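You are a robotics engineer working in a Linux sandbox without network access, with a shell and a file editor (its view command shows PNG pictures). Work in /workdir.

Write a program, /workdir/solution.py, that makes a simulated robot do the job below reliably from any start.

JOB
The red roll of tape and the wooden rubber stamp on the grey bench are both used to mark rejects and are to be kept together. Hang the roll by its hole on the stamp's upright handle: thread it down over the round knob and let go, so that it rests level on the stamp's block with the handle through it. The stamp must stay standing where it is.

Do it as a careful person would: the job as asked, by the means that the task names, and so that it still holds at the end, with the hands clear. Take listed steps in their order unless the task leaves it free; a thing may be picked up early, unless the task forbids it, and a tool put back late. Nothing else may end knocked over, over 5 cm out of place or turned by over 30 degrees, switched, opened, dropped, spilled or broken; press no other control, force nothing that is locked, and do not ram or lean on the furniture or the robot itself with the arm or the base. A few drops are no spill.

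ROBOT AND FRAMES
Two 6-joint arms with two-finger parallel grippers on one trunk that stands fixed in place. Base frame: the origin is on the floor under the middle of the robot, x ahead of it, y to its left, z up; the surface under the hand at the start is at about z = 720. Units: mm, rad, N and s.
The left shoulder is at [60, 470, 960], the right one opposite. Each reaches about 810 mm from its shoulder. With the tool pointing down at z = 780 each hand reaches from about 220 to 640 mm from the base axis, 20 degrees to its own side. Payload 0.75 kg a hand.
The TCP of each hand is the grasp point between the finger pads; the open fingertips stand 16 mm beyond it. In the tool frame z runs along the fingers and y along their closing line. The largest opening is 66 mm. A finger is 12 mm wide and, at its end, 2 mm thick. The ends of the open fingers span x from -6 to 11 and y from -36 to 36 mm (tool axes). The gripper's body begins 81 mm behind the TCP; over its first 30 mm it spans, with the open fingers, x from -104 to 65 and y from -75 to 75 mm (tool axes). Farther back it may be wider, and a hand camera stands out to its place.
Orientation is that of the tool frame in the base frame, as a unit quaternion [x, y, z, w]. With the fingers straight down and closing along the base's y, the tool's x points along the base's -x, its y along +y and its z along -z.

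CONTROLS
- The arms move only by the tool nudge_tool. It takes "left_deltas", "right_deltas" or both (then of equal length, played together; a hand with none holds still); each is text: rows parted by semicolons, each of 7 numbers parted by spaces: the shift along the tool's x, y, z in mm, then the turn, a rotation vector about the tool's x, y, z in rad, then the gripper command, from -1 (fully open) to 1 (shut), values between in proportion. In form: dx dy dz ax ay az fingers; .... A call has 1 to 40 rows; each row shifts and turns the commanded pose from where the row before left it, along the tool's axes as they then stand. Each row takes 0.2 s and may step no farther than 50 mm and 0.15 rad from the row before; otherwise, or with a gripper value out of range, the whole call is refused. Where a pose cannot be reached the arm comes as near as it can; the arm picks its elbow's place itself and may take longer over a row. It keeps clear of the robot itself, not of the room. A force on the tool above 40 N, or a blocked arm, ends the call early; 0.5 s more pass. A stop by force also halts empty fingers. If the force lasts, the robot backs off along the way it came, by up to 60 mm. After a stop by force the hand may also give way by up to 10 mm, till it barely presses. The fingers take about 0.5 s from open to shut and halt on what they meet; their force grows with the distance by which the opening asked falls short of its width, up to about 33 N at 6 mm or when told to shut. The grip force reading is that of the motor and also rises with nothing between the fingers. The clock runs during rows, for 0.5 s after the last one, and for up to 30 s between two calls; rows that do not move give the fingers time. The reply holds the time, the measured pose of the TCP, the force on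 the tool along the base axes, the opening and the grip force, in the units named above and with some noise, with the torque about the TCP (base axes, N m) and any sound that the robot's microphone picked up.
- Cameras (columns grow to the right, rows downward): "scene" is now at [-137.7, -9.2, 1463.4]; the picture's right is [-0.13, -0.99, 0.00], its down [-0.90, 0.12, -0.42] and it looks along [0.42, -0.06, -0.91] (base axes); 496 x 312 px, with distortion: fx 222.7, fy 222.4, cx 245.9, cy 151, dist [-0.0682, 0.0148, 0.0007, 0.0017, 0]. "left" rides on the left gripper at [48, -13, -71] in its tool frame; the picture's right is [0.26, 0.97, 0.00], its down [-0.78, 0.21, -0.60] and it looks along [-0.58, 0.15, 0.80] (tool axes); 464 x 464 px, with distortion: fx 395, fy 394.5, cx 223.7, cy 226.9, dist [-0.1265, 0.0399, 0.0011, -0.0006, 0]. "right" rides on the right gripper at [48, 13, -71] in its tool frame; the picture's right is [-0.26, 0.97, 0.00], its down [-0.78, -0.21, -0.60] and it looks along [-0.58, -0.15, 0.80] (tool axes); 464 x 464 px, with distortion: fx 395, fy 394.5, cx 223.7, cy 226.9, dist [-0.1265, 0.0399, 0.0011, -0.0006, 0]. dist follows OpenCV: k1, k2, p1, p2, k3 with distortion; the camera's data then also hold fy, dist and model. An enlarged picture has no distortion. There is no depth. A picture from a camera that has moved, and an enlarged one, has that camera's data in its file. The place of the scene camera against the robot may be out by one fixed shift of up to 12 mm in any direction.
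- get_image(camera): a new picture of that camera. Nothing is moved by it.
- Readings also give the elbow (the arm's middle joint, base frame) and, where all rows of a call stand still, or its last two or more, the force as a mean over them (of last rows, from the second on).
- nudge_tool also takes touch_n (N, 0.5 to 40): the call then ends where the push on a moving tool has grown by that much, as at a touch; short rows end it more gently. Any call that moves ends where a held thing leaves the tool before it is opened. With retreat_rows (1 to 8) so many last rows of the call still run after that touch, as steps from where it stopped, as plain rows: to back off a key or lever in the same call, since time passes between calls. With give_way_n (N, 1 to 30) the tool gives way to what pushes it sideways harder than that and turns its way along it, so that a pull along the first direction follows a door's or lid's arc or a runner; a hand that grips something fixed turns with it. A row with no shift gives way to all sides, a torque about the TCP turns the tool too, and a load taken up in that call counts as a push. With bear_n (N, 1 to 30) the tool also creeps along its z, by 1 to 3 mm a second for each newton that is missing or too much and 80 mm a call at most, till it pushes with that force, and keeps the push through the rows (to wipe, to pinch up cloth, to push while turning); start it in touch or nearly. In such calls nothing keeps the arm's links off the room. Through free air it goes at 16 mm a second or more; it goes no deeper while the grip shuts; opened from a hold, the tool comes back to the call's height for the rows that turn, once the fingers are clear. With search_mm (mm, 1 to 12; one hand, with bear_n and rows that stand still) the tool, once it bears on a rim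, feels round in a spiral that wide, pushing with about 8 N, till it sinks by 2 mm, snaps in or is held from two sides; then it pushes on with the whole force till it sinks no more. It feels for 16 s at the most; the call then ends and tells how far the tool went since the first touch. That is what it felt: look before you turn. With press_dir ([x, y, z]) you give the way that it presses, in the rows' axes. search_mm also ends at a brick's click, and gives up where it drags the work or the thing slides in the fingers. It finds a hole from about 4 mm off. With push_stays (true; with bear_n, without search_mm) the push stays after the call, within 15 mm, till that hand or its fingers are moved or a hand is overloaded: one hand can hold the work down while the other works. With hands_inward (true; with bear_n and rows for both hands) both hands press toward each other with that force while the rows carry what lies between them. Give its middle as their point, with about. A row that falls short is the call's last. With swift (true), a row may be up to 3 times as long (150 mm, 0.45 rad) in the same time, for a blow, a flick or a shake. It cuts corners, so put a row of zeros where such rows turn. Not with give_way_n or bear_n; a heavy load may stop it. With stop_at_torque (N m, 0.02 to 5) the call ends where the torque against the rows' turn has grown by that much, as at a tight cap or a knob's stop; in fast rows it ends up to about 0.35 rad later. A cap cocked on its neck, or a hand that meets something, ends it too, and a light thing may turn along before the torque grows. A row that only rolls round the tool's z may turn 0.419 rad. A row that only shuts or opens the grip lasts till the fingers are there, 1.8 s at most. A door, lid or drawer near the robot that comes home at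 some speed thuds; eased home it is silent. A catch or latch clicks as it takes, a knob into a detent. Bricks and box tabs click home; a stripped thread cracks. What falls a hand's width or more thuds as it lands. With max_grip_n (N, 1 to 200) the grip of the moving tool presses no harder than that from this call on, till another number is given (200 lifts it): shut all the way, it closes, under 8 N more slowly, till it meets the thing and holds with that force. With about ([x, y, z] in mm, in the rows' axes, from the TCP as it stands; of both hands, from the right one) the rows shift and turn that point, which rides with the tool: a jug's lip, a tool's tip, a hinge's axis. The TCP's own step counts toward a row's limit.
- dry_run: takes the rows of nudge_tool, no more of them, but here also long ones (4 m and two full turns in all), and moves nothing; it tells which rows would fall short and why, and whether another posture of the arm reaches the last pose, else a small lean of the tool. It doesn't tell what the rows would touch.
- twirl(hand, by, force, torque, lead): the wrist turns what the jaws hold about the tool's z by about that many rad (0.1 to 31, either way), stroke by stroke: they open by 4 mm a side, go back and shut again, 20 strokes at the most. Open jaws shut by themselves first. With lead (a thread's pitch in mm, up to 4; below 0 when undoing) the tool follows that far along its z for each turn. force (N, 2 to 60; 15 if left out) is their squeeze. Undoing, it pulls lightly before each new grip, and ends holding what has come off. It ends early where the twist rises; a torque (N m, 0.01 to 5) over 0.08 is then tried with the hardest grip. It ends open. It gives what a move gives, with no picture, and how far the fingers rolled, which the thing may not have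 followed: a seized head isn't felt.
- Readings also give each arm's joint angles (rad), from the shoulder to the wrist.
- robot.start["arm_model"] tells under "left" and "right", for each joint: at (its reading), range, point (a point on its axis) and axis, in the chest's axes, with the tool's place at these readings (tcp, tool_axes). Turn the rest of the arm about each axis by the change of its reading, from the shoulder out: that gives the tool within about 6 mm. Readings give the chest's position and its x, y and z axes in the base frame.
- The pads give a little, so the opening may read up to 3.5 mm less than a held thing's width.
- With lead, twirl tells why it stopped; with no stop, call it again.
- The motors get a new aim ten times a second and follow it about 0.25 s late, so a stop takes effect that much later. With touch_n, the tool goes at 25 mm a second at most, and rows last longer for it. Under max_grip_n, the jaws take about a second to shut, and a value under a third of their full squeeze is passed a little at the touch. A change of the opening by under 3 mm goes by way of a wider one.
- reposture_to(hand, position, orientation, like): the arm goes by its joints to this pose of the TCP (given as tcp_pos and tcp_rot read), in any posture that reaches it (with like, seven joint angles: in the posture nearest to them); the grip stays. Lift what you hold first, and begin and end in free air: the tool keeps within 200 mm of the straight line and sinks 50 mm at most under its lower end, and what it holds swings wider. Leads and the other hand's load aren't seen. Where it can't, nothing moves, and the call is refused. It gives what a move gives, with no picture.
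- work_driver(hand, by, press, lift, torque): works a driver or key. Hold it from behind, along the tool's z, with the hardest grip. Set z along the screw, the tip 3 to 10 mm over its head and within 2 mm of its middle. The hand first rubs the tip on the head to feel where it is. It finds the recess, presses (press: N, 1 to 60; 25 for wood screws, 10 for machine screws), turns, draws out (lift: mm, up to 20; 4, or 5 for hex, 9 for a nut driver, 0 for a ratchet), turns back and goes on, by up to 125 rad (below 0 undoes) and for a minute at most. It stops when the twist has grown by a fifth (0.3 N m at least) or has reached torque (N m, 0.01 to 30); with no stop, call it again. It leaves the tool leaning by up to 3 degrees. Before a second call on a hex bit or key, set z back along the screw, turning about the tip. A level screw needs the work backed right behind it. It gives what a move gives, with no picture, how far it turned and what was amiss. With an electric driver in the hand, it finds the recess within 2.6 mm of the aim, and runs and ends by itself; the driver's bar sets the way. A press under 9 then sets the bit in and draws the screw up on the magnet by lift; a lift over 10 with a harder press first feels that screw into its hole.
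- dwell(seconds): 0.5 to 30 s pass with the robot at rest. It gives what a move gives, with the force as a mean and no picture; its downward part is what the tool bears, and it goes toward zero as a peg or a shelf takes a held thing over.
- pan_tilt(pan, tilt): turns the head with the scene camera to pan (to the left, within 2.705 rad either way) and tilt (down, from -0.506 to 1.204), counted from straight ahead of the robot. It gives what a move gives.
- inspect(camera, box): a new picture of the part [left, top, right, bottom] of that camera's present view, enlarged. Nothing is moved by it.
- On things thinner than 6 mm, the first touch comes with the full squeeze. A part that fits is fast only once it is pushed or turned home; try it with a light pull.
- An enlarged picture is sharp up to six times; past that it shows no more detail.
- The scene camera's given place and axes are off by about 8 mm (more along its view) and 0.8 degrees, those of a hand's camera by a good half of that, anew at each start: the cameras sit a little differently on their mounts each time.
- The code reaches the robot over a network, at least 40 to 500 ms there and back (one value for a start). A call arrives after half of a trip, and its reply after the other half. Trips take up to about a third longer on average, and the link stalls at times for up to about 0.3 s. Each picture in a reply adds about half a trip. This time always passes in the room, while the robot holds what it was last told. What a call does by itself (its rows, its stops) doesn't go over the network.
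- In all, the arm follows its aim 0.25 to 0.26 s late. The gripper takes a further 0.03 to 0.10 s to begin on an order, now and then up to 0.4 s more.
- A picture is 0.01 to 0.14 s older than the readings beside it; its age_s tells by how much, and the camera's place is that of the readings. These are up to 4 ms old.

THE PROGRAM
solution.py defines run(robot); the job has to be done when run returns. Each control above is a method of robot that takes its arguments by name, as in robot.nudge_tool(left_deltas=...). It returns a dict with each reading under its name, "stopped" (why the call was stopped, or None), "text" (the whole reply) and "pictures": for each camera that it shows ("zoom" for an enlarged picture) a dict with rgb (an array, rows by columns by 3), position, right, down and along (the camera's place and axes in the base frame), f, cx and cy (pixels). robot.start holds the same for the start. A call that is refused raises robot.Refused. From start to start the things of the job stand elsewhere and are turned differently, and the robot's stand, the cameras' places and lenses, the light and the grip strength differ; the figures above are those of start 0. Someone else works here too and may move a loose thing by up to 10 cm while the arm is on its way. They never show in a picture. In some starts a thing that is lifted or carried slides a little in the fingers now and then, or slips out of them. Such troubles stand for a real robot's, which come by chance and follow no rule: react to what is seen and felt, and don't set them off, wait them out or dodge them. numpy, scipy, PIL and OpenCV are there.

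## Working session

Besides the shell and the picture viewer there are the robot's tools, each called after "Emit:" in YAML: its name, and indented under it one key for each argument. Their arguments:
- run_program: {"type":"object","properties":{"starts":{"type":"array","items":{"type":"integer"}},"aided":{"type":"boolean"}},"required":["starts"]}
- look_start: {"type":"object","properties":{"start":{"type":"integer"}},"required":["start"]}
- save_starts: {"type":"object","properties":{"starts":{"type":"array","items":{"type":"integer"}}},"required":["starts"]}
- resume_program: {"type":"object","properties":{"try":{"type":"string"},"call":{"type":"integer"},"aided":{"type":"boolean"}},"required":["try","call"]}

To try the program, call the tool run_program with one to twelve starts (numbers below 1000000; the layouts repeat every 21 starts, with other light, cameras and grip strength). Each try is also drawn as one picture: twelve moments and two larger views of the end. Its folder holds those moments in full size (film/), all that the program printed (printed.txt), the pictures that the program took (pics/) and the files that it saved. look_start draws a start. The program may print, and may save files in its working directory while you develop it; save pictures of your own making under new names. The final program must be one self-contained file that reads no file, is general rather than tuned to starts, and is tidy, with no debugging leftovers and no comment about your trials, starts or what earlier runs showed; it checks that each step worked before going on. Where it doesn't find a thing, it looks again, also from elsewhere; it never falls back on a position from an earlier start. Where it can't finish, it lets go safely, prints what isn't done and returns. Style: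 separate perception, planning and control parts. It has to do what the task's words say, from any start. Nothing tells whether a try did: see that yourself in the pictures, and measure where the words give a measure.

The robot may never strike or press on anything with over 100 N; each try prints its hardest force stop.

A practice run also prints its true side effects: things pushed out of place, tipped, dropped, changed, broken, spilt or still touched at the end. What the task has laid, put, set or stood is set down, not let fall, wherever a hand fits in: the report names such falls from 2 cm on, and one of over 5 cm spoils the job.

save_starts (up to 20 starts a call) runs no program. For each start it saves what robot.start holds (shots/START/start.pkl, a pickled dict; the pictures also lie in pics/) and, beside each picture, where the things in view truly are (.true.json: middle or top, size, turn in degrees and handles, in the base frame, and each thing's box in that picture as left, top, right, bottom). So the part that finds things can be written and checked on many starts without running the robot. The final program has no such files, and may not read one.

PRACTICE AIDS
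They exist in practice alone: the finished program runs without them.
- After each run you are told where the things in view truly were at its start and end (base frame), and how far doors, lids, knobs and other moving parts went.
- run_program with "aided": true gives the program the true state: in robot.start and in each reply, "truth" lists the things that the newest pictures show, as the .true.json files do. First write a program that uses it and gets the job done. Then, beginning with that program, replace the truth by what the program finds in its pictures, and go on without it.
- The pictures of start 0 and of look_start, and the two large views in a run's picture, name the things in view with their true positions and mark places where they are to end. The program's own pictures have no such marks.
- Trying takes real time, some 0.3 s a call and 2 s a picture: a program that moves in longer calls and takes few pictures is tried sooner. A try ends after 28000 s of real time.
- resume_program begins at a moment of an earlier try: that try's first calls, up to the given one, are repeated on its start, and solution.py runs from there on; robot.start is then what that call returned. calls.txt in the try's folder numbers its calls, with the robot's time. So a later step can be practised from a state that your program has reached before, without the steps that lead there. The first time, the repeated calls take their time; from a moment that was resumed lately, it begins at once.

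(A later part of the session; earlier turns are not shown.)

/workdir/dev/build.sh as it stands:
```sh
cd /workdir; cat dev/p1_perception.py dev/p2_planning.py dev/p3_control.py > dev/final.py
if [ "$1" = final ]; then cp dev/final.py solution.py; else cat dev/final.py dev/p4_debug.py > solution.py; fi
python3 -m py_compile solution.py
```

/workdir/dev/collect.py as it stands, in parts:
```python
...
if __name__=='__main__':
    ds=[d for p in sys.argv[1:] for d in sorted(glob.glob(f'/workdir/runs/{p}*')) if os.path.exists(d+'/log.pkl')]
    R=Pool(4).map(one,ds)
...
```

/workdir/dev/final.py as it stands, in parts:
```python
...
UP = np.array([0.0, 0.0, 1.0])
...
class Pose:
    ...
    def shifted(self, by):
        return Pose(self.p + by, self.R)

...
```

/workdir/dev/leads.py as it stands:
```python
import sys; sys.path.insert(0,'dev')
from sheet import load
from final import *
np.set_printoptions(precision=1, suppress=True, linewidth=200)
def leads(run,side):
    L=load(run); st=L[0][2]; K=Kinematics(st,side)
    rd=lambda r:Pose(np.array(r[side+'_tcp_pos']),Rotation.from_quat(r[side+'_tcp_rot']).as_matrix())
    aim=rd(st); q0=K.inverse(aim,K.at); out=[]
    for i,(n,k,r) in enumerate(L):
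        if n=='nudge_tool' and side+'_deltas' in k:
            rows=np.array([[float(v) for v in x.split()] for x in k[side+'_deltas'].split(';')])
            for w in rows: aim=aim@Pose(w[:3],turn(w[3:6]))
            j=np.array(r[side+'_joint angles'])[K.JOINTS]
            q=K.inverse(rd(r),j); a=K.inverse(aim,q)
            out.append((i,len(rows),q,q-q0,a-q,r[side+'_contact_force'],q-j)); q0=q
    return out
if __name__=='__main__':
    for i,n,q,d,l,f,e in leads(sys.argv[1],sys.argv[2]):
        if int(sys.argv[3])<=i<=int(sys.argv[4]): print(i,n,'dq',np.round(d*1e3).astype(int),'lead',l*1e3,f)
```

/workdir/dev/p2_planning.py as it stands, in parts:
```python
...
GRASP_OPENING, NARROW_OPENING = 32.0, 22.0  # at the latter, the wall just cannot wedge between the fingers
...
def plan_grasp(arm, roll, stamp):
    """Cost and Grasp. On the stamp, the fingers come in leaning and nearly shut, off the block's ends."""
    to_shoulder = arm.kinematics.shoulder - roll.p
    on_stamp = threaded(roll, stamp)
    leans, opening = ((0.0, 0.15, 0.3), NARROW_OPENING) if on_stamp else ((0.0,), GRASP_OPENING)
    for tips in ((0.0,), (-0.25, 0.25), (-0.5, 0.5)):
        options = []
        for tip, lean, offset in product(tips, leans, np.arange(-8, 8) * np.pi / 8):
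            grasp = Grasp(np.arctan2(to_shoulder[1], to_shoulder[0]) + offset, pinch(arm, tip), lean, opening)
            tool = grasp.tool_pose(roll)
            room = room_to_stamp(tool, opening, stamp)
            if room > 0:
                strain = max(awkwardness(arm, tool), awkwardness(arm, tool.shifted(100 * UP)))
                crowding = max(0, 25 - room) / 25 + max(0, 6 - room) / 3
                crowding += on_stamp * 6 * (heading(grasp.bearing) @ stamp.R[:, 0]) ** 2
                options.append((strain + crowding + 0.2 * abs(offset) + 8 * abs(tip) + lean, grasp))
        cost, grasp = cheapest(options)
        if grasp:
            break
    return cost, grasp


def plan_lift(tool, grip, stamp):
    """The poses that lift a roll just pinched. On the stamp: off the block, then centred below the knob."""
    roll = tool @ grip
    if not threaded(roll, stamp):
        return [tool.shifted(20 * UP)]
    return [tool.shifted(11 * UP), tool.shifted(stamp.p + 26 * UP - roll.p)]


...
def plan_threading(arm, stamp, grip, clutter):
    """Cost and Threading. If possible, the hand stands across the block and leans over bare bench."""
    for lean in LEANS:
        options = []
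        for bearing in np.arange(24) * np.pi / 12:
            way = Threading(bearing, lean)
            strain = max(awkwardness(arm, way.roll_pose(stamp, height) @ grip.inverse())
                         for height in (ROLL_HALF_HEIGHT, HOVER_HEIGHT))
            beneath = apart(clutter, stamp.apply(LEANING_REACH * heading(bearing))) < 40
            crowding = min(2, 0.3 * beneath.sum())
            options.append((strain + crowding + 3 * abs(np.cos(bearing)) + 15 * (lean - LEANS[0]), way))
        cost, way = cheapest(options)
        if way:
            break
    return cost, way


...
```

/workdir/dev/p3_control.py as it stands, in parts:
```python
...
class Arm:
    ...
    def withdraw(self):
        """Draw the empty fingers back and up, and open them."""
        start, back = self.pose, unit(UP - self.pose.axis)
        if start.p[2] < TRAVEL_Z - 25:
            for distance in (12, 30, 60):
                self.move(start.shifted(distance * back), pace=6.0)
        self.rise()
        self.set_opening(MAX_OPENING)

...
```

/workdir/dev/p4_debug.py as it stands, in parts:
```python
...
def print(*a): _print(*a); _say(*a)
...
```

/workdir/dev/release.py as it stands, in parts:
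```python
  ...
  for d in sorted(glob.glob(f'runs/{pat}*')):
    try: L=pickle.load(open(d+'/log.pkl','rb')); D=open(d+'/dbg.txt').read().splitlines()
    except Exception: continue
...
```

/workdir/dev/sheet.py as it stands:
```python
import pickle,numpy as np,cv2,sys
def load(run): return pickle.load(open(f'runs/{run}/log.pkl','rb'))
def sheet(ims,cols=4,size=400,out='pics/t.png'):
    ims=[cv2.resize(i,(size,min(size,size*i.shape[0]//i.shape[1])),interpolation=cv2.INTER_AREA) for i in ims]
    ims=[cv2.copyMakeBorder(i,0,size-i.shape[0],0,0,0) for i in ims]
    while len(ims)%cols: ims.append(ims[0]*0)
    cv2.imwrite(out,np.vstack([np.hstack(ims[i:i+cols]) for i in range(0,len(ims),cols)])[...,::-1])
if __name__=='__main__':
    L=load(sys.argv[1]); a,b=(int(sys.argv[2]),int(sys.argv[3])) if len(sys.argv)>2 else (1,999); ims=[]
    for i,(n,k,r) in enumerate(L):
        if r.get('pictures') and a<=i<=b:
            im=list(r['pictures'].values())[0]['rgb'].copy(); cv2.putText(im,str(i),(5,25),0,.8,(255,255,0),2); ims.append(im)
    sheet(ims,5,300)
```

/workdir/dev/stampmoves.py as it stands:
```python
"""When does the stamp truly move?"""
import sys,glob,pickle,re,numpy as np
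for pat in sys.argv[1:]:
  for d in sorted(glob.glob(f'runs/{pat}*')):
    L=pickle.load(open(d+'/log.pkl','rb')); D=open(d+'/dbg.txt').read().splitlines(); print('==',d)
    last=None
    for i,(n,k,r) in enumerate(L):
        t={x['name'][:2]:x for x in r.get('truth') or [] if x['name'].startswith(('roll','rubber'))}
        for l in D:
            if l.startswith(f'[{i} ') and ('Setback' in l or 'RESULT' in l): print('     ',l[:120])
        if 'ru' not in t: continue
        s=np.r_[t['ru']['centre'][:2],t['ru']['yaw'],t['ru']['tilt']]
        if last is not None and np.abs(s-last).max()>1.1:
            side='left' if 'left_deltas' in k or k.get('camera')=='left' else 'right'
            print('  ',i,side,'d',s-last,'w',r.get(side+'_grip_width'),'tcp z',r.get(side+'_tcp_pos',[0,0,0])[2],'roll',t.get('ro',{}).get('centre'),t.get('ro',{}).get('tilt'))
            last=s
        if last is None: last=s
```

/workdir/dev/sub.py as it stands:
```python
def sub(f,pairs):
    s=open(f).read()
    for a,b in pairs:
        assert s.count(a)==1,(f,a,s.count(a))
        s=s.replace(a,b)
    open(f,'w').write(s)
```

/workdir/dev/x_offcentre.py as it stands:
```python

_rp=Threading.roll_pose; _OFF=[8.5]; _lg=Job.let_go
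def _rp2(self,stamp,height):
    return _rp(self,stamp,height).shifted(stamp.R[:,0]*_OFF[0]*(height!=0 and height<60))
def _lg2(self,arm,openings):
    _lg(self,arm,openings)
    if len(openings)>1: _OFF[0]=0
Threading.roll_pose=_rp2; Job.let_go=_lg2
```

```bash
cd /workdir && cat > dev/band.py <<'E'
"""Implied half band at each reversal between two small moves, by run and arm."""
import sys,glob,os; sys.path.insert(0,'dev')
from leads import *
from multiprocessing import Pool
def one(run):
    res=[]
    for side in ('left','right'):
        try: o=[x for x in leads(run,side) if x[1]>=3 and np.abs(x[3]).max()>0.002]
        except Exception as e: continue
        per={0:[],1:[],2:[],3:[],4:[]}
        for p,c in zip(o,o[1:]):
            if np.abs(c[3][:3]).max()>0.15: continue
            for j in per:
                if abs(p[3][j])>0.003 and abs(c[3][j])>0.002 and p[3][j]*c[3][j]<0:
                    per[j].append(round((c[4][j]-p[4][j])*np.sign(c[3][j])/2*1e3))
        if len(per[1])>1: res.append((run,side,per))
    return res
if __name__=='__main__':
    runs=[os.path.basename(d) for p in sys.argv[1:] for d in sorted(glob.glob(f'runs/{p}*')) if os.path.exists(d+'/log.pkl')]
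    for r in Pool(4).map(one,runs):
        for run,side,per in r: print(run.replace('_start','_'),side[0],*[f'j{j}{per[j][:9]}'.replace(',','') for j in (0,1,2,4)])
E
python3 dev/band.py 021 041 042 043
```

```text
021_35 r j0[0 3] j1[20 20] j2[9 -1] j4[6 -2]
021_36 l j0[] j1[23 23 21 22 20] j2[6 8 3 5] j4[3 -2 -1 4 4 3 -1]
021_36 r j0[3] j1[22 22] j2[2 7 9 8] j4[3 4 -2]
021_37 l j0[] j1[21 24 19] j2[4 4 4 7] j4[-3 6 3]
021_37 r j0[] j1[19 24] j2[3 6 1] j4[-2 7 7 -2]
021_38 l j0[0] j1[20 0] j2[3 6 2 5 9] j4[-1 -1 0 4]
021_38 r j0[1 2] j1[17 19 19] j2[10 3] j4[-2 4 3]
021_39 l j0[0 1] j1[20 22] j2[-3 2 4 4 6 5 8 4 -1] j4[-4 5 2 4]
021_40 r j0[] j1[18 18 16] j2[7 6 6] j4[5 -4 6]
021_42 r j0[] j1[15 15 15 18 21 20 21] j2[4 5 3] j4[6 3 6 2 -6]
021_43 r j0[1] j1[21 20 21 22 23 25 21 22 30] j2[5 7 6 4 0 4 -1 4 -2] j4[4 -2 4 3 3 2 -2 3 -1]
021_44 l j0[] j1[22 19 18 20 20] j2[3 3 10 5] j4[]
021_44 r j0[1] j1[20 19 17] j2[5 -1 16 5] j4[-4 0 -3 11 1]
021_45 l j0[2] j1[27 25 18 22 20] j2[0 9 -1 3 2 2 5 4 6] j4[-1 0 3 4 2]
021_45 r j0[] j1[24 19] j2[5 7 6 0 6 2] j4[-3 6 -1]
041_125 r j0[] j1[19 18] j2[6 6 4 4 6 -1 4] j4[2 3 -2 1 3]
041_138 r j0[1 3] j1[16 16] j2[11 6 11] j4[6 0 -4]
042_0 l j0[] j1[20 20 21] j2[-3 4 7 4] j4[0 3 -1 3 -3]
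042_0 r j0[1 2 3] j1[14 18 18 18 16 16] j2[3 9 6 11 6] j4[3 7 3]
042_1 l j0[] j1[20 22 20] j2[4 8 6] j4[1 6 3 5]
042_1 r j0[1 4 2 2 3] j1[16 18 21 24 22 17 25 23 -1] j2[5 4 7 8 5 6 2 -3 0] j4[2 -1 4 5 2 1 0 2 -2]
042_13 r j0[1] j1[22 24 22 23 25] j2[1 8 7 11 -3 3 5 -2 5] j4[-4 4 6 5 0 -3 -3 -1 -2]
042_134 l j0[1 3 2 2 3 1] j1[24 20 20 17 18 18 23 20 25] j2[6 6 7 2 9 6 9 10 15] j4[0 3 -3 5 3 7 6 10 2]
042_134 r j0[1 2] j1[22 28 15] j2[5 6 11 5 2 4 5 1 7] j4[3 5 7 1 -2 4 -1 -3 6]
042_18 l j0[2 1 2 1 2] j1[25 24 22 28 25 23 22 23 21] j2[3 4 -3 2 -1 6 9 3 10] j4[6 1 5 8 3 3 8 1 4]
042_18 r j0[2 2] j1[23 25 25 23] j2[6 -1 2 7 7 1 2 6 3] j4[-3 0 -2 -4 2 9 -4]
042_20 r j0[1 0 1] j1[19 23 14 20 24 23 26] j2[6 3 -2 7 -2 21 13 11 8] j4[3 1 0 -1 9 5 -1 6 1]
043_0 l j0[] j1[20 23 24 21 22] j2[-2 4 3 5 3 5] j4[0 4 4 2 2]
043_0 r j0[1 2 2 1 1] j1[14 13 17 17 19 17] j2[5 5 6 5 3 3] j4[-3 -1 4 2]
043_1 l j0[] j1[21 20 21] j2[9 3 6 6 7] j4[]
043_1 r j0[3 5 2 2 3] j1[16 22 22 24 26 20 25] j2[7 1 3 9 10 1 6 1 7] j4[4 3 4 2 5 5 -3 -3 1]
043_134 r j0[] j1[20 18] j2[5 3 2 10 11 2 0 4 5] j4[3 2 -3 5 7 1 2 1]
043_18 l j0[1 2 0 1 0] j1[23 20 20 15 25 24 23 17 22] j2[11 10 2 4 6 6 2 4 0] j4[4 10 3 3 3 -1 -2 3]
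043_20 r j0[2 1 3] j1[19 25 18 23 23 22 24] j2[3 5 5 18 9 8 0 15 6] j4[5 -3 -4 6 2 10]
```

```bash
cd /workdir && PYTHONPATH=dev python3 - <<'E'
from sub import sub
sub('dev/p3_control.py',[
('''        """Draw the empty fingers back and up, and open them."""''',
 '''        """Draw the empty fingers back and up, and open them. Short steps keep a lagging joint's swerve small."""'''),
("for distance in (12, 30, 60):","for distance in (6, 13, 30, 60):"),
])
sub('dev/p2_planning.py',[
('''    leans, opening = ((0.0, 0.15, 0.3), NARROW_OPENING) if on_stamp else ((0.0,), GRASP_OPENING)
''','''    leans, opening = ((0.0, 0.15, 0.3), NARROW_OPENING) if on_stamp else ((0.0,), GRASP_OPENING)
    offsets = np.linspace(-np.pi, np.pi, 32 if on_stamp else 16, endpoint=False)
'''),
("product(tips, leans, np.arange(-8, 8) * np.pi / 8)","product(tips, leans, offsets)"),
("on_stamp * 6 * (heading","on_stamp * 4 * (heading"),
("8 * abs(tip) + lean, grasp))","8 * abs(tip) + 20 * lean ** 2, grasp))"),
('''On the stamp: off the block, then centred below the knob."""''','''On the stamp: off the block, then centred on the handle."""'''),
('''    return [tool.shifted(11 * UP), tool.shifted(stamp.p + 26 * UP - roll.p)]
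''','''    return [tool.shifted((stamp.p + height * UP - roll.p) * [share, share, 1])
            for share, height in ((0.3, 24), (1.0, 29))]
'''),
("crowding + 3 * abs(np.cos(bearing))","crowding + 4 * abs(np.cos(bearing))"),
])
E
sh dev/build.sh && cat dev/x_offcentre.py >> solution.py && python3 -m py_compile solution.py && awk 'length>120' dev/final.py
```

```text
(no output)
```

Emit:
run_program:
  starts: [134,0,1,18,20]
  aided: true

```text
start 134: the program ran to its end; ended at 940 s after 420 calls; force stops 0; side effects: none; picture: runs/044_start134/film.png
truly, at the start (base frame, mm): roll of marking tape middle [248.0, -205.0, 729.0], turned -162.0 degrees; rubber stamp middle [333.0, 123.0, 759.0], turned 61.0 degrees; lid middle [543.0, 210.0, 930.0], turned -70.0 degrees; small white cup middle [443.0, 50.0, 759.0], turned -90.0 degrees; water bottle middle [543.0, 210.0, 826.0], turned -70.0 degrees; battery pack middle [483.0, -50.0, 731.0], turned -80.0 degrees; test button middle [492.0, -340.0, 772.0], slid to -0.0 (shut 0.0, open 4.0); circuit board middle [443.0, -170.0, 729.0], turned -86.0 degrees; flash button middle [492.0, -390.0, 772.0], slid to -0.0 (shut 0.0, open 4.0); battery pack middle [613.0, 15.0, 731.0], turned -95.0 degrees; hex key middle [518.0, -210.0, 722.0], turned -85.0 degrees; aluminium plate middle [433.0, 320.0, 721.0], turned -96.0 degrees; aluminium plate middle [533.0, 340.0, 721.0], turned -82.0 degrees; tester lid middle [628.0, -420.0, 800.0], turned to -0.0 degrees (shut 0.0, open 100.0); circuit board middle [683.0, 100.0, 729.0], turned 3.0 degrees; tester lid clamp middle [571.0, -518.0, 817.0], turned to 90.0 degrees (shut 0.0, open 90.0)
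truly, at the end (base frame, mm): roll of marking tape middle [223.0, 3.0, 729.0], turned -150.0 degrees; rubber stamp middle [333.0, 123.0, 759.0], turned 61.0 degrees; lid middle [543.0, 210.0, 930.0], turned -70.0 degrees; flash button middle [492.0, -390.0, 772.0], slid to -0.0 (shut 0.0, open 4.0); test button middle [492.0, -340.0, 772.0], slid to -0.0 (shut 0.0, open 4.0); aluminium plate middle [433.0, 320.0, 721.0], turned -96.0 degrees; inspect button middle [550.0, 470.0, 787.0], slid to -0.0 (shut 0.0, open 4.0); water bottle middle [543.0, 210.0, 826.0], turned -70.0 degrees; tester lid clamp middle [571.0, -518.0, 817.0], turned to 90.0 degrees (shut 0.0, open 90.0); aluminium plate middle [533.0, 340.0, 721.0], turned -82.0 degrees; engrave button middle [550.0, 550.0, 787.0], slid to -0.0 (shut 0.0, open 4.0); circuit board middle [443.0, -170.0, 729.0], turned -86.0 degrees; tester lid middle [628.0, -420.0, 800.0], turned to -0.0 degrees (shut 0.0, open 100.0); hex key middle [518.0, -210.0, 722.0], turned -85.0 degrees; reset button middle [630.0, 445.0, 787.0], slid to -0.0 (shut 0.0, open 4.0); sprung pin bed middle [630.0, -420.0, 768.0], slid to -0.0 (shut 0.0, open 1.0)
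truly, parts that move: test button slides from 0 (shut) to 4 (open) mm: -0 at the start, -0 to -0 on the way, -0 at the end; flash button slides from 0 (shut) to 4 (open) mm: -0 at the start, -0 to -0 on the way, -0 at the end; tester lid turns from 0 (shut) to 100 (open) degrees: -0 at the start, -0 to -0 on the way, -0 at the end; tester lid clamp turns from 0 (shut) to 90 (open) degrees: 90 at the start, 90 to 90 on the way, 90 at the end; inspect button slides from 0 (shut) to 4 (open) mm: -0 at the start, -0 to -0 on the way, -0 at the end; kitchen scale tare button slides from 0 (shut) to 2 (open) mm: -0 at the start, -0 to -0 on the way, -0 at the end; sprung pin bed slides from 0 (shut) to 1 (open) mm: -0 at the start, -0 to -0 on the way, -0 at the end; engrave button slides from 0 (shut) to 4 (open) mm: -0 at the start, -0 to -0 on the way, -0 at the end
Setback: the roll has moved.
Setback: the roll is not in sight.
Setback: the roll is not in sight.
Setback: the roll is not in sight.
Setback: the roll is not in sight.
Setback: the roll is not in sight.
Setback: the roll is not in sight.
Setback: the roll is not in sight.
Setback: the roll is not in sight.
Setback: the roll is not in sight.
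Setback: the roll is not in sight.
Setback: the roll is not in sight.
Not done: the roll does not hang level on the stamp's handle.

start 0: the program ran to its end; ended at 216 s after 147 calls; force stops 0; side effects: none; picture: runs/044_start0/film.png
truly, at the start (base frame, mm): roll of marking tape middle [341.0, -238.0, 729.0], turned 152.0 degrees; rubber stamp middle [367.0, 25.0, 759.0], turned 157.0 degrees; test button middle [492.0, -390.0, 772.0], slid to -0.0 (shut 0.0, open 4.0); circuit board middle [517.0, -220.0, 729.0], turned -86.0 degrees; lid middle [617.0, 160.0, 930.0], turned -70.0 degrees; flash button middle [492.0, -440.0, 772.0], slid to -0.0 (shut 0.0, open 4.0); small white cup middle [517.0, 0.0, 759.0], turned -90.0 degrees; hex key middle [592.0, -260.0, 722.0], turned -85.0 degrees; battery pack middle [557.0, -100.0, 731.0], turned -80.0 degrees; water bottle middle [617.0, 160.0, 826.0], turned -70.0 degrees; tester lid middle [628.0, -470.0, 800.0], turned to -0.0 degrees (shut 0.0, open 100.0)
truly, at the end (base frame, mm): roll of marking tape middle [372.0, 28.0, 746.0], turned 89.0 degrees; rubber stamp middle [367.0, 26.0, 759.0], turned 149.0 degrees; test button middle [492.0, -390.0, 772.0], slid to -0.0 (shut 0.0, open 4.0); flash button middle [492.0, -440.0, 772.0], slid to -0.0 (shut 0.0, open 4.0); inspect button middle [550.0, 420.0, 787.0], slid to -0.0 (shut 0.0, open 4.0); aluminium plate middle [507.0, 270.0, 721.0], turned -96.0 degrees; tester lid clamp middle [571.0, -568.0, 817.0], turned to 90.0 degrees (shut 0.0, open 90.0); circuit board middle [517.0, -220.0, 729.0], turned -86.0 degrees; reset button middle [630.0, 395.0, 787.0], slid to -0.0 (shut 0.0, open 4.0); lid middle [617.0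, 160.0, 930.0], turned -70.0 degrees; main switch middle [550.0, 600.0, 791.0], turned to 0.0 degrees (shut 0.0, open 90.0); tester lid middle [628.0, -470.0, 800.0], turned to -0.0 degrees (shut 0.0, open 100.0); hex key middle [592.0, -260.0, 722.0], turned -85.0 degrees; sprung pin bed middle [630.0, -470.0, 768.0], slid to -0.0 (shut 0.0, open 1.0); aluminium plate middle [607.0, 290.0, 721.0], turned -82.0 degrees; water bottle middle [617.0, 160.0, 826.0], turned -70.0 degrees
truly, parts that move: test button slides from 0 (shut) to 4 (open) mm: -0 at the start, -0 to -0 on the way, -0 at the end; flash button slides from 0 (shut) to 4 (open) mm: -0 at the start, -0 to -0 on the way, -0 at the end; tester lid turns from 0 (shut) to 100 (open) degrees: -0 at the start, -0 to -0 on the way, -0 at the end; inspect button slides from 0 (shut) to 4 (open) mm: -0 at the start, -0 to -0 on the way, -0 at the end; engrave button slides from 0 (shut) to 4 (open) mm: -0 at the start, -0 to -0 on the way, -0 at the end; main switch turns from 0 (shut) to 90 (open) degrees: 0 at the start, 0 to 0 on the way, 0 at the end; tester lid clamp turns from 0 (shut) to 90 (open) degrees: 90 at the start, 90 to 90 on the way, 90 at the end; sprung pin bed slides from 0 (shut) to 1 (open) mm: -0 at the start, -0 to -0 on the way, -0 at the end
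Setback: the roll does not rest level on the block.
Done: the roll rests level on the stamp's block, with the handle through it.

start 1: the program ran to its end; ended at 238 s after 152 calls; force stops 0; side effects: none; picture: runs/044_start1/film.png
truly, at the start (base frame, mm): roll of marking tape middle [326.0, -140.0, 729.0], turned -144.0 degrees; rubber stamp middle [314.0, -1.0, 759.0], turned -106.0 degrees; test button middle [492.0, -340.0, 772.0], slid to -0.0 (shut 0.0, open 4.0); flash button middle [492.0, -390.0, 772.0], slid to -0.0 (shut 0.0, open 4.0); circuit board middle [514.0, -170.0, 729.0], turned -86.0 degrees; tester lid clamp middle [571.0, -518.0, 817.0], turned to 90.0 degrees (shut 0.0, open 90.0); tester lid middle [628.0, -420.0, 800.0], turned to -0.0 degrees (shut 0.0, open 100.0); small white cup middle [514.0, 50.0, 759.0], turned -90.0 degrees; lid middle [614.0, 210.0, 930.0], turned -70.0 degrees; hex key middle [589.0, -210.0, 722.0], turned -85.0 degrees; sprung pin bed middle [630.0, -420.0, 768.0], slid to -0.0 (shut 0.0, open 1.0); battery pack middle [554.0, -50.0, 731.0], turned -80.0 degrees; water bottle middle [614.0, 210.0, 826.0], turned -70.0 degrees
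truly, at the end (base frame, mm): roll of marking tape middle [315.0, -2.0, 746.0], turned -154.0 degrees; rubber stamp middle [314.0, 0.0, 759.0], turned -107.0 degrees; flash button middle [492.0, -390.0, 772.0], slid to -0.0 (shut 0.0, open 4.0); test button middle [492.0, -340.0, 772.0], slid to -0.0 (shut 0.0, open 4.0); inspect button middle [550.0, 470.0, 787.0], slid to -0.0 (shut 0.0, open 4.0); aluminium plate middle [504.0, 320.0, 721.0], turned -96.0 degrees; tester lid clamp middle [571.0, -518.0, 817.0], turned to 90.0 degrees (shut 0.0, open 90.0); lid middle [614.0, 210.0, 930.0], turned -70.0 degrees; engrave button middle [550.0, 550.0, 787.0], slid to -0.0 (shut 0.0, open 4.0); tester lid middle [628.0, -420.0, 800.0], turned to -0.0 degrees (shut 0.0, open 100.0); reset button middle [630.0, 445.0, 787.0], slid to -0.0 (shut 0.0, open 4.0); circuit board middle [514.0, -170.0, 729.0], turned -86.0 degrees; sprung pin bed middle [630.0, -420.0, 768.0], slid to -0.0 (shut 0.0, open 1.0); water bottle middle [614.0, 210.0, 826.0], turned -70.0 degrees; aluminium plate middle [604.0, 340.0, 721.0], turned -82.0 degrees; hex key middle [589.0, -210.0, 722.0], turned -85.0 degrees
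truly, parts that move: test button slides from 0 (shut) to 4 (open) mm: -0 at the start, -0 to -0 on the way, -0 at the end; flash button slides from 0 (shut) to 4 (open) mm: -0 at the start, -0 to -0 on the way, -0 at the end; tester lid clamp turns from 0 (shut) to 90 (open) degrees: 90 at the start, 90 to 90 on the way, 90 at the end; tester lid turns from 0 (shut) to 100 (open) degrees: -0 at the start, -0 to -0 on the way, -0 at the end; sprung pin bed slides from 0 (shut) to 1 (open) mm: -0 at the start, -0 to -0 on the way, -0 at the end; inspect button slides from 0 (shut) to 4 (open) mm: -0 at the start, -0 to -0 on the way, -0 at the end; engrave button slides from 0 (shut) to 4 (open) mm: -0 at the start, -0 to -0 on the way, -0 at the end; reset button slides from 0 (shut) to 4 (open) mm: -0 at the start, -0 to -0 on the way, -0 at the end
Setback: the roll does not rest level on the block.
Done: the roll rests level on the stamp's block, with the handle through it.

start 18: the program ran to its end; ended at 254 s after 211 calls; force stops 0; side effects: none; picture: runs/044_start18/film.png
truly, at the start (base frame, mm): roll of marking tape middle [299.0, -46.0, 729.0], turned 136.0 degrees; rubber stamp middle [436.0, 6.0, 759.0], turned -93.0 degrees; small white cup middle [480.0, 100.0, 759.0], turned -90.0 degrees; test button middle [542.0, -290.0, 772.0], slid to -0.0 (shut 0.0, open 4.0); lid middle [580.0, 260.0, 930.0], turned -70.0 degrees; flash button middle [542.0, -340.0, 772.0], slid to -0.0 (shut 0.0, open 4.0); circuit board middle [480.0, -120.0, 729.0], turned -86.0 degrees; battery pack middle [520.0, 0.0, 731.0], turned -80.0 degrees; water bottle middle [580.0, 260.0, 826.0], turned -70.0 degrees; hex key middle [555.0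, -160.0, 722.0], turned -85.0 degrees; tester lid clamp middle [621.0, -468.0, 817.0], turned to 90.0 degrees (shut 0.0, open 90.0); tester lid middle [678.0, -370.0, 800.0], turned to -0.0 degrees (shut 0.0, open 100.0); aluminium plate middle [470.0, 370.0, 721.0], turned -96.0 degrees; sprung pin bed middle [680.0, -370.0, 768.0], slid to -0.0 (shut 0.0, open 1.0); battery pack middle [650.0, 65.0, 731.0], turned -95.0 degrees
truly, at the end (base frame, mm): roll of marking tape middle [435.0, 6.0, 746.0], turned -152.0 degrees; rubber stamp middle [435.0, 7.0, 759.0], turned -97.0 degrees; lid middle [580.0, 260.0, 930.0], turned -70.0 degrees; aluminium plate middle [470.0, 370.0, 721.0], turned -96.0 degrees; flash button middle [542.0, -340.0, 772.0], slid to -0.0 (shut 0.0, open 4.0); test button middle [542.0, -290.0, 772.0], slid to -0.0 (shut 0.0, open 4.0); water bottle middle [580.0, 260.0, 826.0], turned -70.0 degrees; tester lid clamp middle [621.0, -468.0, 817.0], turned to 90.0 degrees (shut 0.0, open 90.0); aluminium plate middle [570.0, 390.0, 721.0], turned -82.0 degrees; circuit board middle [480.0, -120.0, 729.0], turned -86.0 degrees; small white cup middle [480.0, 100.0, 759.0], turned -90.0 degrees; tester lid middle [678.0, -370.0, 800.0], turned to -0.0 degrees (shut 0.0, open 100.0); hex key middle [555.0, -160.0, 722.0], turned -85.0 degrees; engrave button middle [600.0, 600.0, 787.0], slid to -0.0 (shut 0.0, open 4.0); sprung pin bed middle [680.0, -370.0, 768.0], slid to -0.0 (shut 0.0, open 1.0); reset button middle [680.0, 495.0, 787.0], slid to -0.0 (shut 0.0, open 4.0)
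truly, parts that move: test button slides from 0 (shut) to 4 (open) mm: -0 at the start, -0 to -0 on the way, -0 at the end; flash button slides from 0 (shut) to 4 (open) mm: -0 at the start, -0 to -0 on the way, -0 at the end; tester lid clamp turns from 0 (shut) to 90 (open) degrees: 90 at the start, 90 to 90 on the way, 90 at the end; tester lid turns from 0 (shut) to 100 (open) degrees: -0 at the start, -0 to -0 on the way, -0 at the end; sprung pin bed slides from 0 (shut) to 1 (open) mm: -0 at the start, -0 to -0 on the way, -0 at the end; engrave button slides from 0 (shut) to 4 (open) mm: -0 at the start, -0 to -0 on the way, -0 at the end; reset button slides from 0 (shut) to 4 (open) mm: -0 at the start, -0 to -0 on the way, -0 at the end; kitchen scale tare button slides from 0 (shut) to 2 (open) mm: -0 at the start, -0 to -0 on the way, -0 at the end
Setback: the roll does not rest level on the block.
Setback: the roll does not rest level on the block.
Done: the roll rests level on the stamp's block, with the handle through it.

start 20: the program ran to its end; ended at 205 s after 146 calls; force stops 1, the hardest at 40 N; side effects: none; picture: runs/044_start20/film.png
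truly, at the start (base frame, mm): roll of marking tape middle [295.0, -200.0, 729.0], turned -67.0 degrees; rubber stamp middle [416.0, 88.0, 759.0], turned -73.0 degrees; test button middle [542.0, -340.0, 772.0], slid to -0.0 (shut 0.0, open 4.0); small white cup middle [493.0, 50.0, 759.0], turned -90.0 degrees; lid middle [593.0, 210.0, 930.0], turned -70.0 degrees; flash button middle [542.0, -390.0, 772.0], slid to -0.0 (shut 0.0, open 4.0); circuit board middle [493.0, -170.0, 729.0], turned -86.0 degrees; hex key middle [568.0, -210.0, 722.0], turned -85.0 degrees; battery pack middle [533.0, -50.0, 731.0], turned -80.0 degrees; water bottle middle [593.0, 210.0, 826.0], turned -70.0 degrees; tester lid middle [678.0, -420.0, 800.0], turned to -0.0 degrees (shut 0.0, open 100.0); tester lid clamp middle [621.0, -518.0, 817.0], turned to 90.0 degrees (shut 0.0, open 90.0); sprung pin bed middle [680.0, -420.0, 768.0], slid to -0.0 (shut 0.0, open 1.0); aluminium plate middle [483.0, 320.0, 721.0], turned -96.0 degrees; battery pack middle [663.0, 15.0, 731.0], turned -95.0 degrees
truly, at the end (base frame, mm): roll of marking tape middle [417.0, 91.0, 746.0], turned -179.0 degrees; rubber stamp middle [416.0, 91.0, 759.0], turned -70.0 degrees; flash button middle [542.0, -390.0, 772.0], slid to -0.0 (shut 0.0, open 4.0); test button middle [542.0, -340.0, 772.0], slid to -0.0 (shut 0.0, open 4.0); lid middle [593.0, 210.0, 930.0], turned -70.0 degrees; aluminium plate middle [483.0, 320.0, 721.0], turned -96.0 degrees; inspect button middle [600.0, 470.0, 787.0], slid to -0.0 (shut 0.0, open 4.0); water bottle middle [593.0, 210.0, 826.0], turned -70.0 degrees; tester lid clamp middle [621.0, -518.0, 817.0], turned to 90.0 degrees (shut 0.0, open 90.0);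 aluminium plate middle [583.0, 340.0, 721.0], turned -82.0 degrees; circuit board middle [493.0, -170.0, 729.0], turned -86.0 degrees; hex key middle [568.0, -210.0, 722.0], turned -85.0 degrees; tester lid middle [678.0, -420.0, 800.0], turned to -0.0 degrees (shut 0.0, open 100.0); reset button middle [680.0, 445.0, 787.0], slid to -0.0 (shut 0.0, open 4.0); sprung pin bed middle [680.0, -420.0, 768.0], slid to -0.0 (shut 0.0, open 1.0); small white cup middle [493.0, 50.0, 759.0], turned -90.0 degrees
truly, parts that move: test button slides from 0 (shut) to 4 (open) mm: -0 at the start, -0 to -0 on the way, -0 at the end; flash button slides from 0 (shut) to 4 (open) mm: -0 at the start, -0 to -0 on the way, -0 at the end; tester lid turns from 0 (shut) to 100 (open) degrees: -0 at the start, -0 to -0 on the way, -0 at the end; tester lid clamp turns from 0 (shut) to 90 (open) degrees: 90 at the start, 90 to 90 on the way, 90 at the end; sprung pin bed slides from 0 (shut) to 1 (open) mm: -0 at the start, -0 to -0 on the way, -0 at the end; inspect button slides from 0 (shut) to 4 (open) mm: -0 at the start, -0 to -0 on the way, -0 at the end; engrave button slides from 0 (shut) to 4 (open) mm: -0 at the start, -0 to -0 on the way, -0 at the end; reset button slides from 0 (shut) to 4 (open) mm: -0 at the start, -0 to -0 on the way, -0 at the end
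Setback: the right arm did not get there (stopped in row 3 (right hand): the force on the tool passed its limit at 40 N (the readings are from after the stop); the commanded pose is now the measured one).
Done: the roll rests level on the stamp's block, with the handle through it.
```

```bash
cd /workdir && python3 dev/stampmoves.py 044 | grep -v "RESULT.*tilt 16"; python3 dev/release.py 044;  python3 dev/budget.py 044
```

```text
== runs/044_start0
      [54 78s] Setback: the roll does not rest level on the block.
   79 right d [  2.   1. -12.   2.] w 12.2 tcp z 745.8 roll [377.0, 17.0, 745.0] 23
   80 right d [-4.  0.  4.  2.] w 12.2 tcp z 757.8 roll [373.0, 21.0, 757.0] 24
   81 right d [ 1.  0.  0. -4.] w 12.2 tcp z 766.4 roll [367.0, 25.0, 765.0] 24
      [146 212s] RESULT [2.3 4.4 7.5] 2.4 T rel[-3.3 -4.3  9. ] tilt 0 st[367.0, 26.0, 759.0] 0
== runs/044_start1
   43 right d [-3.  0. -2.  0.] w 17.0 tcp z 754.9 roll [318.0, 10.0, 741.0] 18
      [54 84s] Setback: the roll does not rest level on the block.
   78 left d [ 0. -2. -1.  0.] w 11.7 tcp z 746.1 roll [318.0, 8.0, 744.0] 21
   79 left d [3. 3. 2. 0.] w 11.7 tcp z 762.8 roll [317.0, 6.0, 760.0] 21
      [151 234s] RESULT [ 1.3 -1.4  5.5] 1.0 T rel[1.6 1.5 9. ] tilt 0 st[314.0, 0.0, 759.0] 0
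== runs/044_start134
      [56 100s] Setback: the roll has moved.
      [89 176s] Setback: the roll is not in sight.
      [122 251s] Setback: the roll is not in sight.
      [155 327s] Setback: the roll is not in sight.
      [188 402s] Setback: the roll is not in sight.
      [221 478s] Setback: the roll is not in sight.
      [254 554s] Setback: the roll is not in sight.
      [287 630s] Setback: the roll is not in sight.
      [320 706s] Setback: the roll is not in sight.
      [353 782s] Setback: the roll is not in sight.
      [386 859s] Setback: the roll is not in sight.
      [419 935s] Setback: the roll is not in sight.
== runs/044_start18
   41 left d [0. 2. 0. 0.] w 12.4 tcp z 787.8 roll [431.0, 19.0, 784.0] 20
      [72 91s] Setback: the roll does not rest level on the block.
   94 left d [ 1. -3. -4.  0.] w 11.8 tcp z 767.9 roll [436.0, 9.0, 761.0] 20
      [133 162s] Setback: the roll does not rest level on the block.
   153 left d [-2.  3.  1.  0.] w 11.9 tcp z 746.1 roll [434.0, 20.0, 743.0] 20
   154 left d [ 0. -1. -2.  0.] w 11.9 tcp z 760.9 roll [434.0, 15.0, 758.0] 20
      [210 248s] RESULT [ 0.3 -0.9  6.3] 1.2 T rel[1.  0.1 9. ] tilt 0 st[435.0, 7.0, 759.0] 0
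== runs/044_start20
      [53 74s] Setback: the right arm did not get there (stopped in row 3 (right hand): the force on the tool passed its limit
   80 right d [0. 3. 3. 0.] w 11.3 tcp z 780.3 roll [419.0, 91.0, 771.0] 21
      [145 201s] RESULT [-2.8 -0.7  6. ] 0.6 T rel[0.3 0.9 9. ] tilt 0 st[416.0, 91.0, 759.0] 0
044_0 l roll [-1.  3. 15.] [-3.  2.] [0. 0.] [0. 0.] [0. 0.] | tcp [-1.3  0.6 -1.7] [-1.1  2.6  0.4] [-1.4  3.2 11. ]
044_1 r roll [ 0.  2. 15.] [ 1. -1.] [0. 0.] [0. 0.] [0. 0.] | tcp [ 1.5 -0.9 -2.9] [ 3.7 -2.4 -1.4] [0.3 0.1 9.5]
044_18 l roll [-1.  2. 21.] [ 2. -2.] [0. 0.] [0. 0.] [0. 0.] | tcp [ 2.2 -1.1  0.2] [ 1.7 -0.6  3. ] [ 2.   0.7 13.2]
044_20 l roll [-1.  2. 19.] [ 0. -1.] [0. 0.] [0. 0.] [0. 0.] | tcp [ 0.1  0.1 -0.3] [ 0.7 -0.3  3.2] [ 0.5  1.  13.6]
[ 0.2 -0.6  0.   0.   0.   0.   0.   0.   0.6 -0.3 -1.2  1.2 -0.2  1.3  0.3  1.2 11.8]
[1.7 1.4 0.  0.  0.  0.  0.  0.  1.3 0.7 1.2 1.7 1.8 1.9 1.2 1.2 1.7]
044_start0 l bear  88 est [-0.2  3.2] h 15 true [-0.7  2.7] after [-3.3  4.3] slide [-2.6  1.5] st 0.0 0
044_start1 r bear  86 est [0.6 3.2] h 15 true [0.4 2.2] after [1.6 1.5] slide [ 1.2 -0.7] st 0.0 0
044_start18 l bear  90 est [-0.7  2.4] h 21 true [-0.7  2.1] after [ 1.  -0.1] slide [ 1.7 -2.2] st 0.0 0
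044_start20 l bear  76 est [-0.3  2.2] h 19 true [-0.7  1.9] after [-0.3  0.9] slide [ 0.3 -0.9] st 0.0 0
mean [85.  -0.1  2.8 -0.4  2.2 -0.2  1.7] sd [5.5 0.5 0.4 0.5 0.3 1.9 1.6]
est-true [0.3 0.5] [0.2 0.3] slide [ 0.2 -0.6] [1.7 1.4]
```

```bash
cd /workdir && sed -n '/^\[40 /,/^\[90 /p' runs/044_start134/dbg.txt | cut -c1-170; cat dev/sheet.py
```

```text
[40 69s] move right [337.4 -27.4 800.3] err [ 0.   0.1 -1.8] b [  0 -16  -3  11   4  -3] T [([305.0, -21.0, 729.0], 0), ([333.0, 123.0, 759.0], 0)]
[41 71s] move right [337.4 -27.3 860. ] err [-0.2 -0.5  0.8] b [  0 -12  -8  12   6  -4] T 
[43 77s] move right [ 329.9 -375.9  990. ] err [0.8 2.4 8.3] b [ 6  4  5 -7  0 13] T 
[44 81s] move left [282.7 -54.  850. ] err [ 0.8 -1.2 -6.7] b [  2 -21  24   6 -13   2] T 
[45 81s] find roll [303.  -29.7 726.7] ax[-1.1  2.1] m0.93 o0.96 s0.98 sd0.3/0.6
[47 86s] move left [277.6  -0.2 860. ] err [-3.2  4.3 -0.8] b [ 0 -7 -3  6 -4 -7] T 
[48 87s] move left [277.6  -0.2 808.4] err [ 1.8 -2.1  2.1] b [ 0 -7  4  5 -3 -4] T [([305.0, -21.0, 729.0], 0), ([333.0, 123.0, 759.0], 0)]
[49 87s] track roll [301.6 -25.3 727.7] ax[ 0.2 -0. ] m0.99 o0.97 s0.62 sd0.2/0.4 
[50 90s] move left [278.4  -0.  783.7] err [-0.5  1.8 -0.7] b [ 0 -3 -6  5  2 -2] T [([223.0, 3.0, 729.0], 0), ([333.0, 123.0, 759.0], 0)]
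[51 90s] track roll None [297.6 -18.6 732.3] ax[ 0.1 -0.1] m0.49 o0.00 s0.00 sd2.9/0.6
[51 90s] find roll None
[52 92s] move left [277.3   2.2 788.6] err [ 0.8  0.4 -2.8] b [  0 -10  -6  10   3  -5] T [([223.0, 3.0, 729.0], 0), ([333.0, 123.0, 759.0], 0)]
[53 94s] move left [277.3   2.2 795.6] err [ 0.4 -0.5 -0.1] b [  0 -12  -5   9   2  -5] T [([223.0, 3.0, 729.0], 0), ([333.0, 123.0, 759.0], 0)]
[54 96s] move left [277.3   2.2 812.6] err [ 0.9 -2.3  2.3] b [ 0 -8 -4  7 10 -4] T [([223.0, 3.0, 729.0], 0), ([333.0, 123.0, 759.0], 0)]
[55 98s] move left [277.3   2.2 842.6] err [-1.  -0.1  0.7] b [ 0 -8 -2  6  4 -4] T 
[56 100s] Setback: the roll has moved.
[57 103s] move left [330.1 376.1 990. ] err [-0.7 -1.   3. ] b [  9   4  -4 -13   6  12] T 
[60 105s] find roll None
[61 110s] move left [215.1  40.4 997.5] err [-2.3 -0.7 -2.7] b [-3 -5  1  3 -1 -2] T 
[62 110s] find roll None
[63 114s] move left [330.1 376.1 990. ] err [-2.3 -1.7  2.1] b [  0  13 -10 -13   7   4] T 
[64 117s] move right [219.7 -36.8 990.6] err [-2.  -2.5 -9. ] b [ -2  -2 -16   7   8   0] T 
[65 117s] find roll None
[66 122s] move right [ 329.9 -375.9  990. ] err [4.1 1.7 4.1] b [ 4 -5  1 -4  6  1] T 
[67 124s] move left [164.  239.6 997. ] err [ 1.9 -1.4 -3.1] b [-10  -4  -7   5  11 -10] T 
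[68 124s] find roll None
[69 128s] move left [330.1 376.1 990. ] err [-0.8  3.6  1.4] b [ 15   1  -7 -15   1  19] T 
[70 130s] move right [ 171.8 -232.6  991.1] err [ 0.4 -5.5 -3.8] b [  6  -1 -16   6   6   5] T 
[71 130s] find roll None
[72 134s] move right [ 329.9 -375.9  990. ] err [0.2 2.  1.1] b [  2  -3 -10   4   2   3] T 
[73 137s] move left [369.6  98.8 999.2] err [-1.3 -4.1 -0.9] b [ 4 -9  5 -6 -2 11] T 
[74 137s] find roll None
[75 140s] move left [330.1 376.1 990. ] err [-2.4  0.1  3.3] b [  7  11  -2 -14   0  10] T 
[76 144s] move right [374.2 -90.5 991.8] err [-0.7  1.8 -1.7] b [-2 -7 -9  4  5  0] T 
[77 144s] find roll None
[78 147s] move right [ 329.9 -375.9  990. ] err [-0.2  0.1  5.7] b [  7   6  -2 -10  -3   8] T 
[79 151s] move left [ 84.2  36.7 996.8] err [ 0.3 -0.9 -8.5] b [-3 -7 -6  9  5 -5] T 
[80 151s] find roll None
[81 156s] move left [330.1 376.1 990. ] err [-1.  -1.6  1.8] b [ 4 -2 -4 -9  1  8] T 
[82 159s] move right [ 92.2 -33.6 991.3] err [ -0.7   0.  -11.3] b [ -3 -13 -13  10   7  -2] T 
[83 159s] find roll None
[84 164s] move right [ 329.9 -375.9  990. ] err [ 1.1 -0.2  4.7] b [ 8 -6 -3 -4  1  9] T 
[85 167s] move left [271.2 -35.  997.8] err [ 1.  -0.1 -1.3] b [  0   0 -12   6  10  -1] T 
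[86 167s] find roll None
[87 172s] move left [330.1 376.1 990. ] err [ 1.  -1.6  5.8] b [  8   4   3 -13  -4   8] T 
[88 176s] move right [319.7  13.9 991.6] err [-2.3  2.5 -4.6] b [ -2 -11  -9   7   9  -7] T 
[89 176s] find roll None
[89 176s] Setback: the roll is not in sight.
[90 180s] move right [ 329.9 -375.9  990. ] err [-0.1  1.5  6.8] b [-1  5 -2 -2  4  8] T 
import pickle,numpy as np,cv2,sys
def load(run): return pickle.load(open(f'runs/{run}/log.pkl','rb'))
def sheet(ims,cols=4,size=400,out='pics/t.png'):
    ims=[cv2.resize(i,(size,min(size,size*i.shape[0]//i.shape[1])),interpolation=cv2.INTER_AREA) for i in ims]
    ims=[cv2.copyMakeBorder(i,0,size-i.shape[0],0,0,0) for i in ims]
    while len(ims)%cols: ims.append(ims[0]*0)
    cv2.imwrite(out,np.vstack([np.hstack(ims[i:i+cols]) for i in range(0,len(ims),cols)])[...,::-1])
if __name__=='__main__':
    L=load(sys.argv[1]); a,b=(int(sys.argv[2]),int(sys.argv[3])) if len(sys.argv)>2 else (1,999); ims=[]
    for i,(n,k,r) in enumerate(L):
        if r.get('pictures') and a<=i<=b:
            im=list(r['pictures'].values())[0]['rgb'].copy(); cv2.putText(im,str(i),(5,25),0,.8,(255,255,0),2); ims.append(im)
    sheet(ims,5,300)
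```

```bash
cd /workdir && python3 dev/sheet.py 044_start134 49 90
```

```text
(no output)
```

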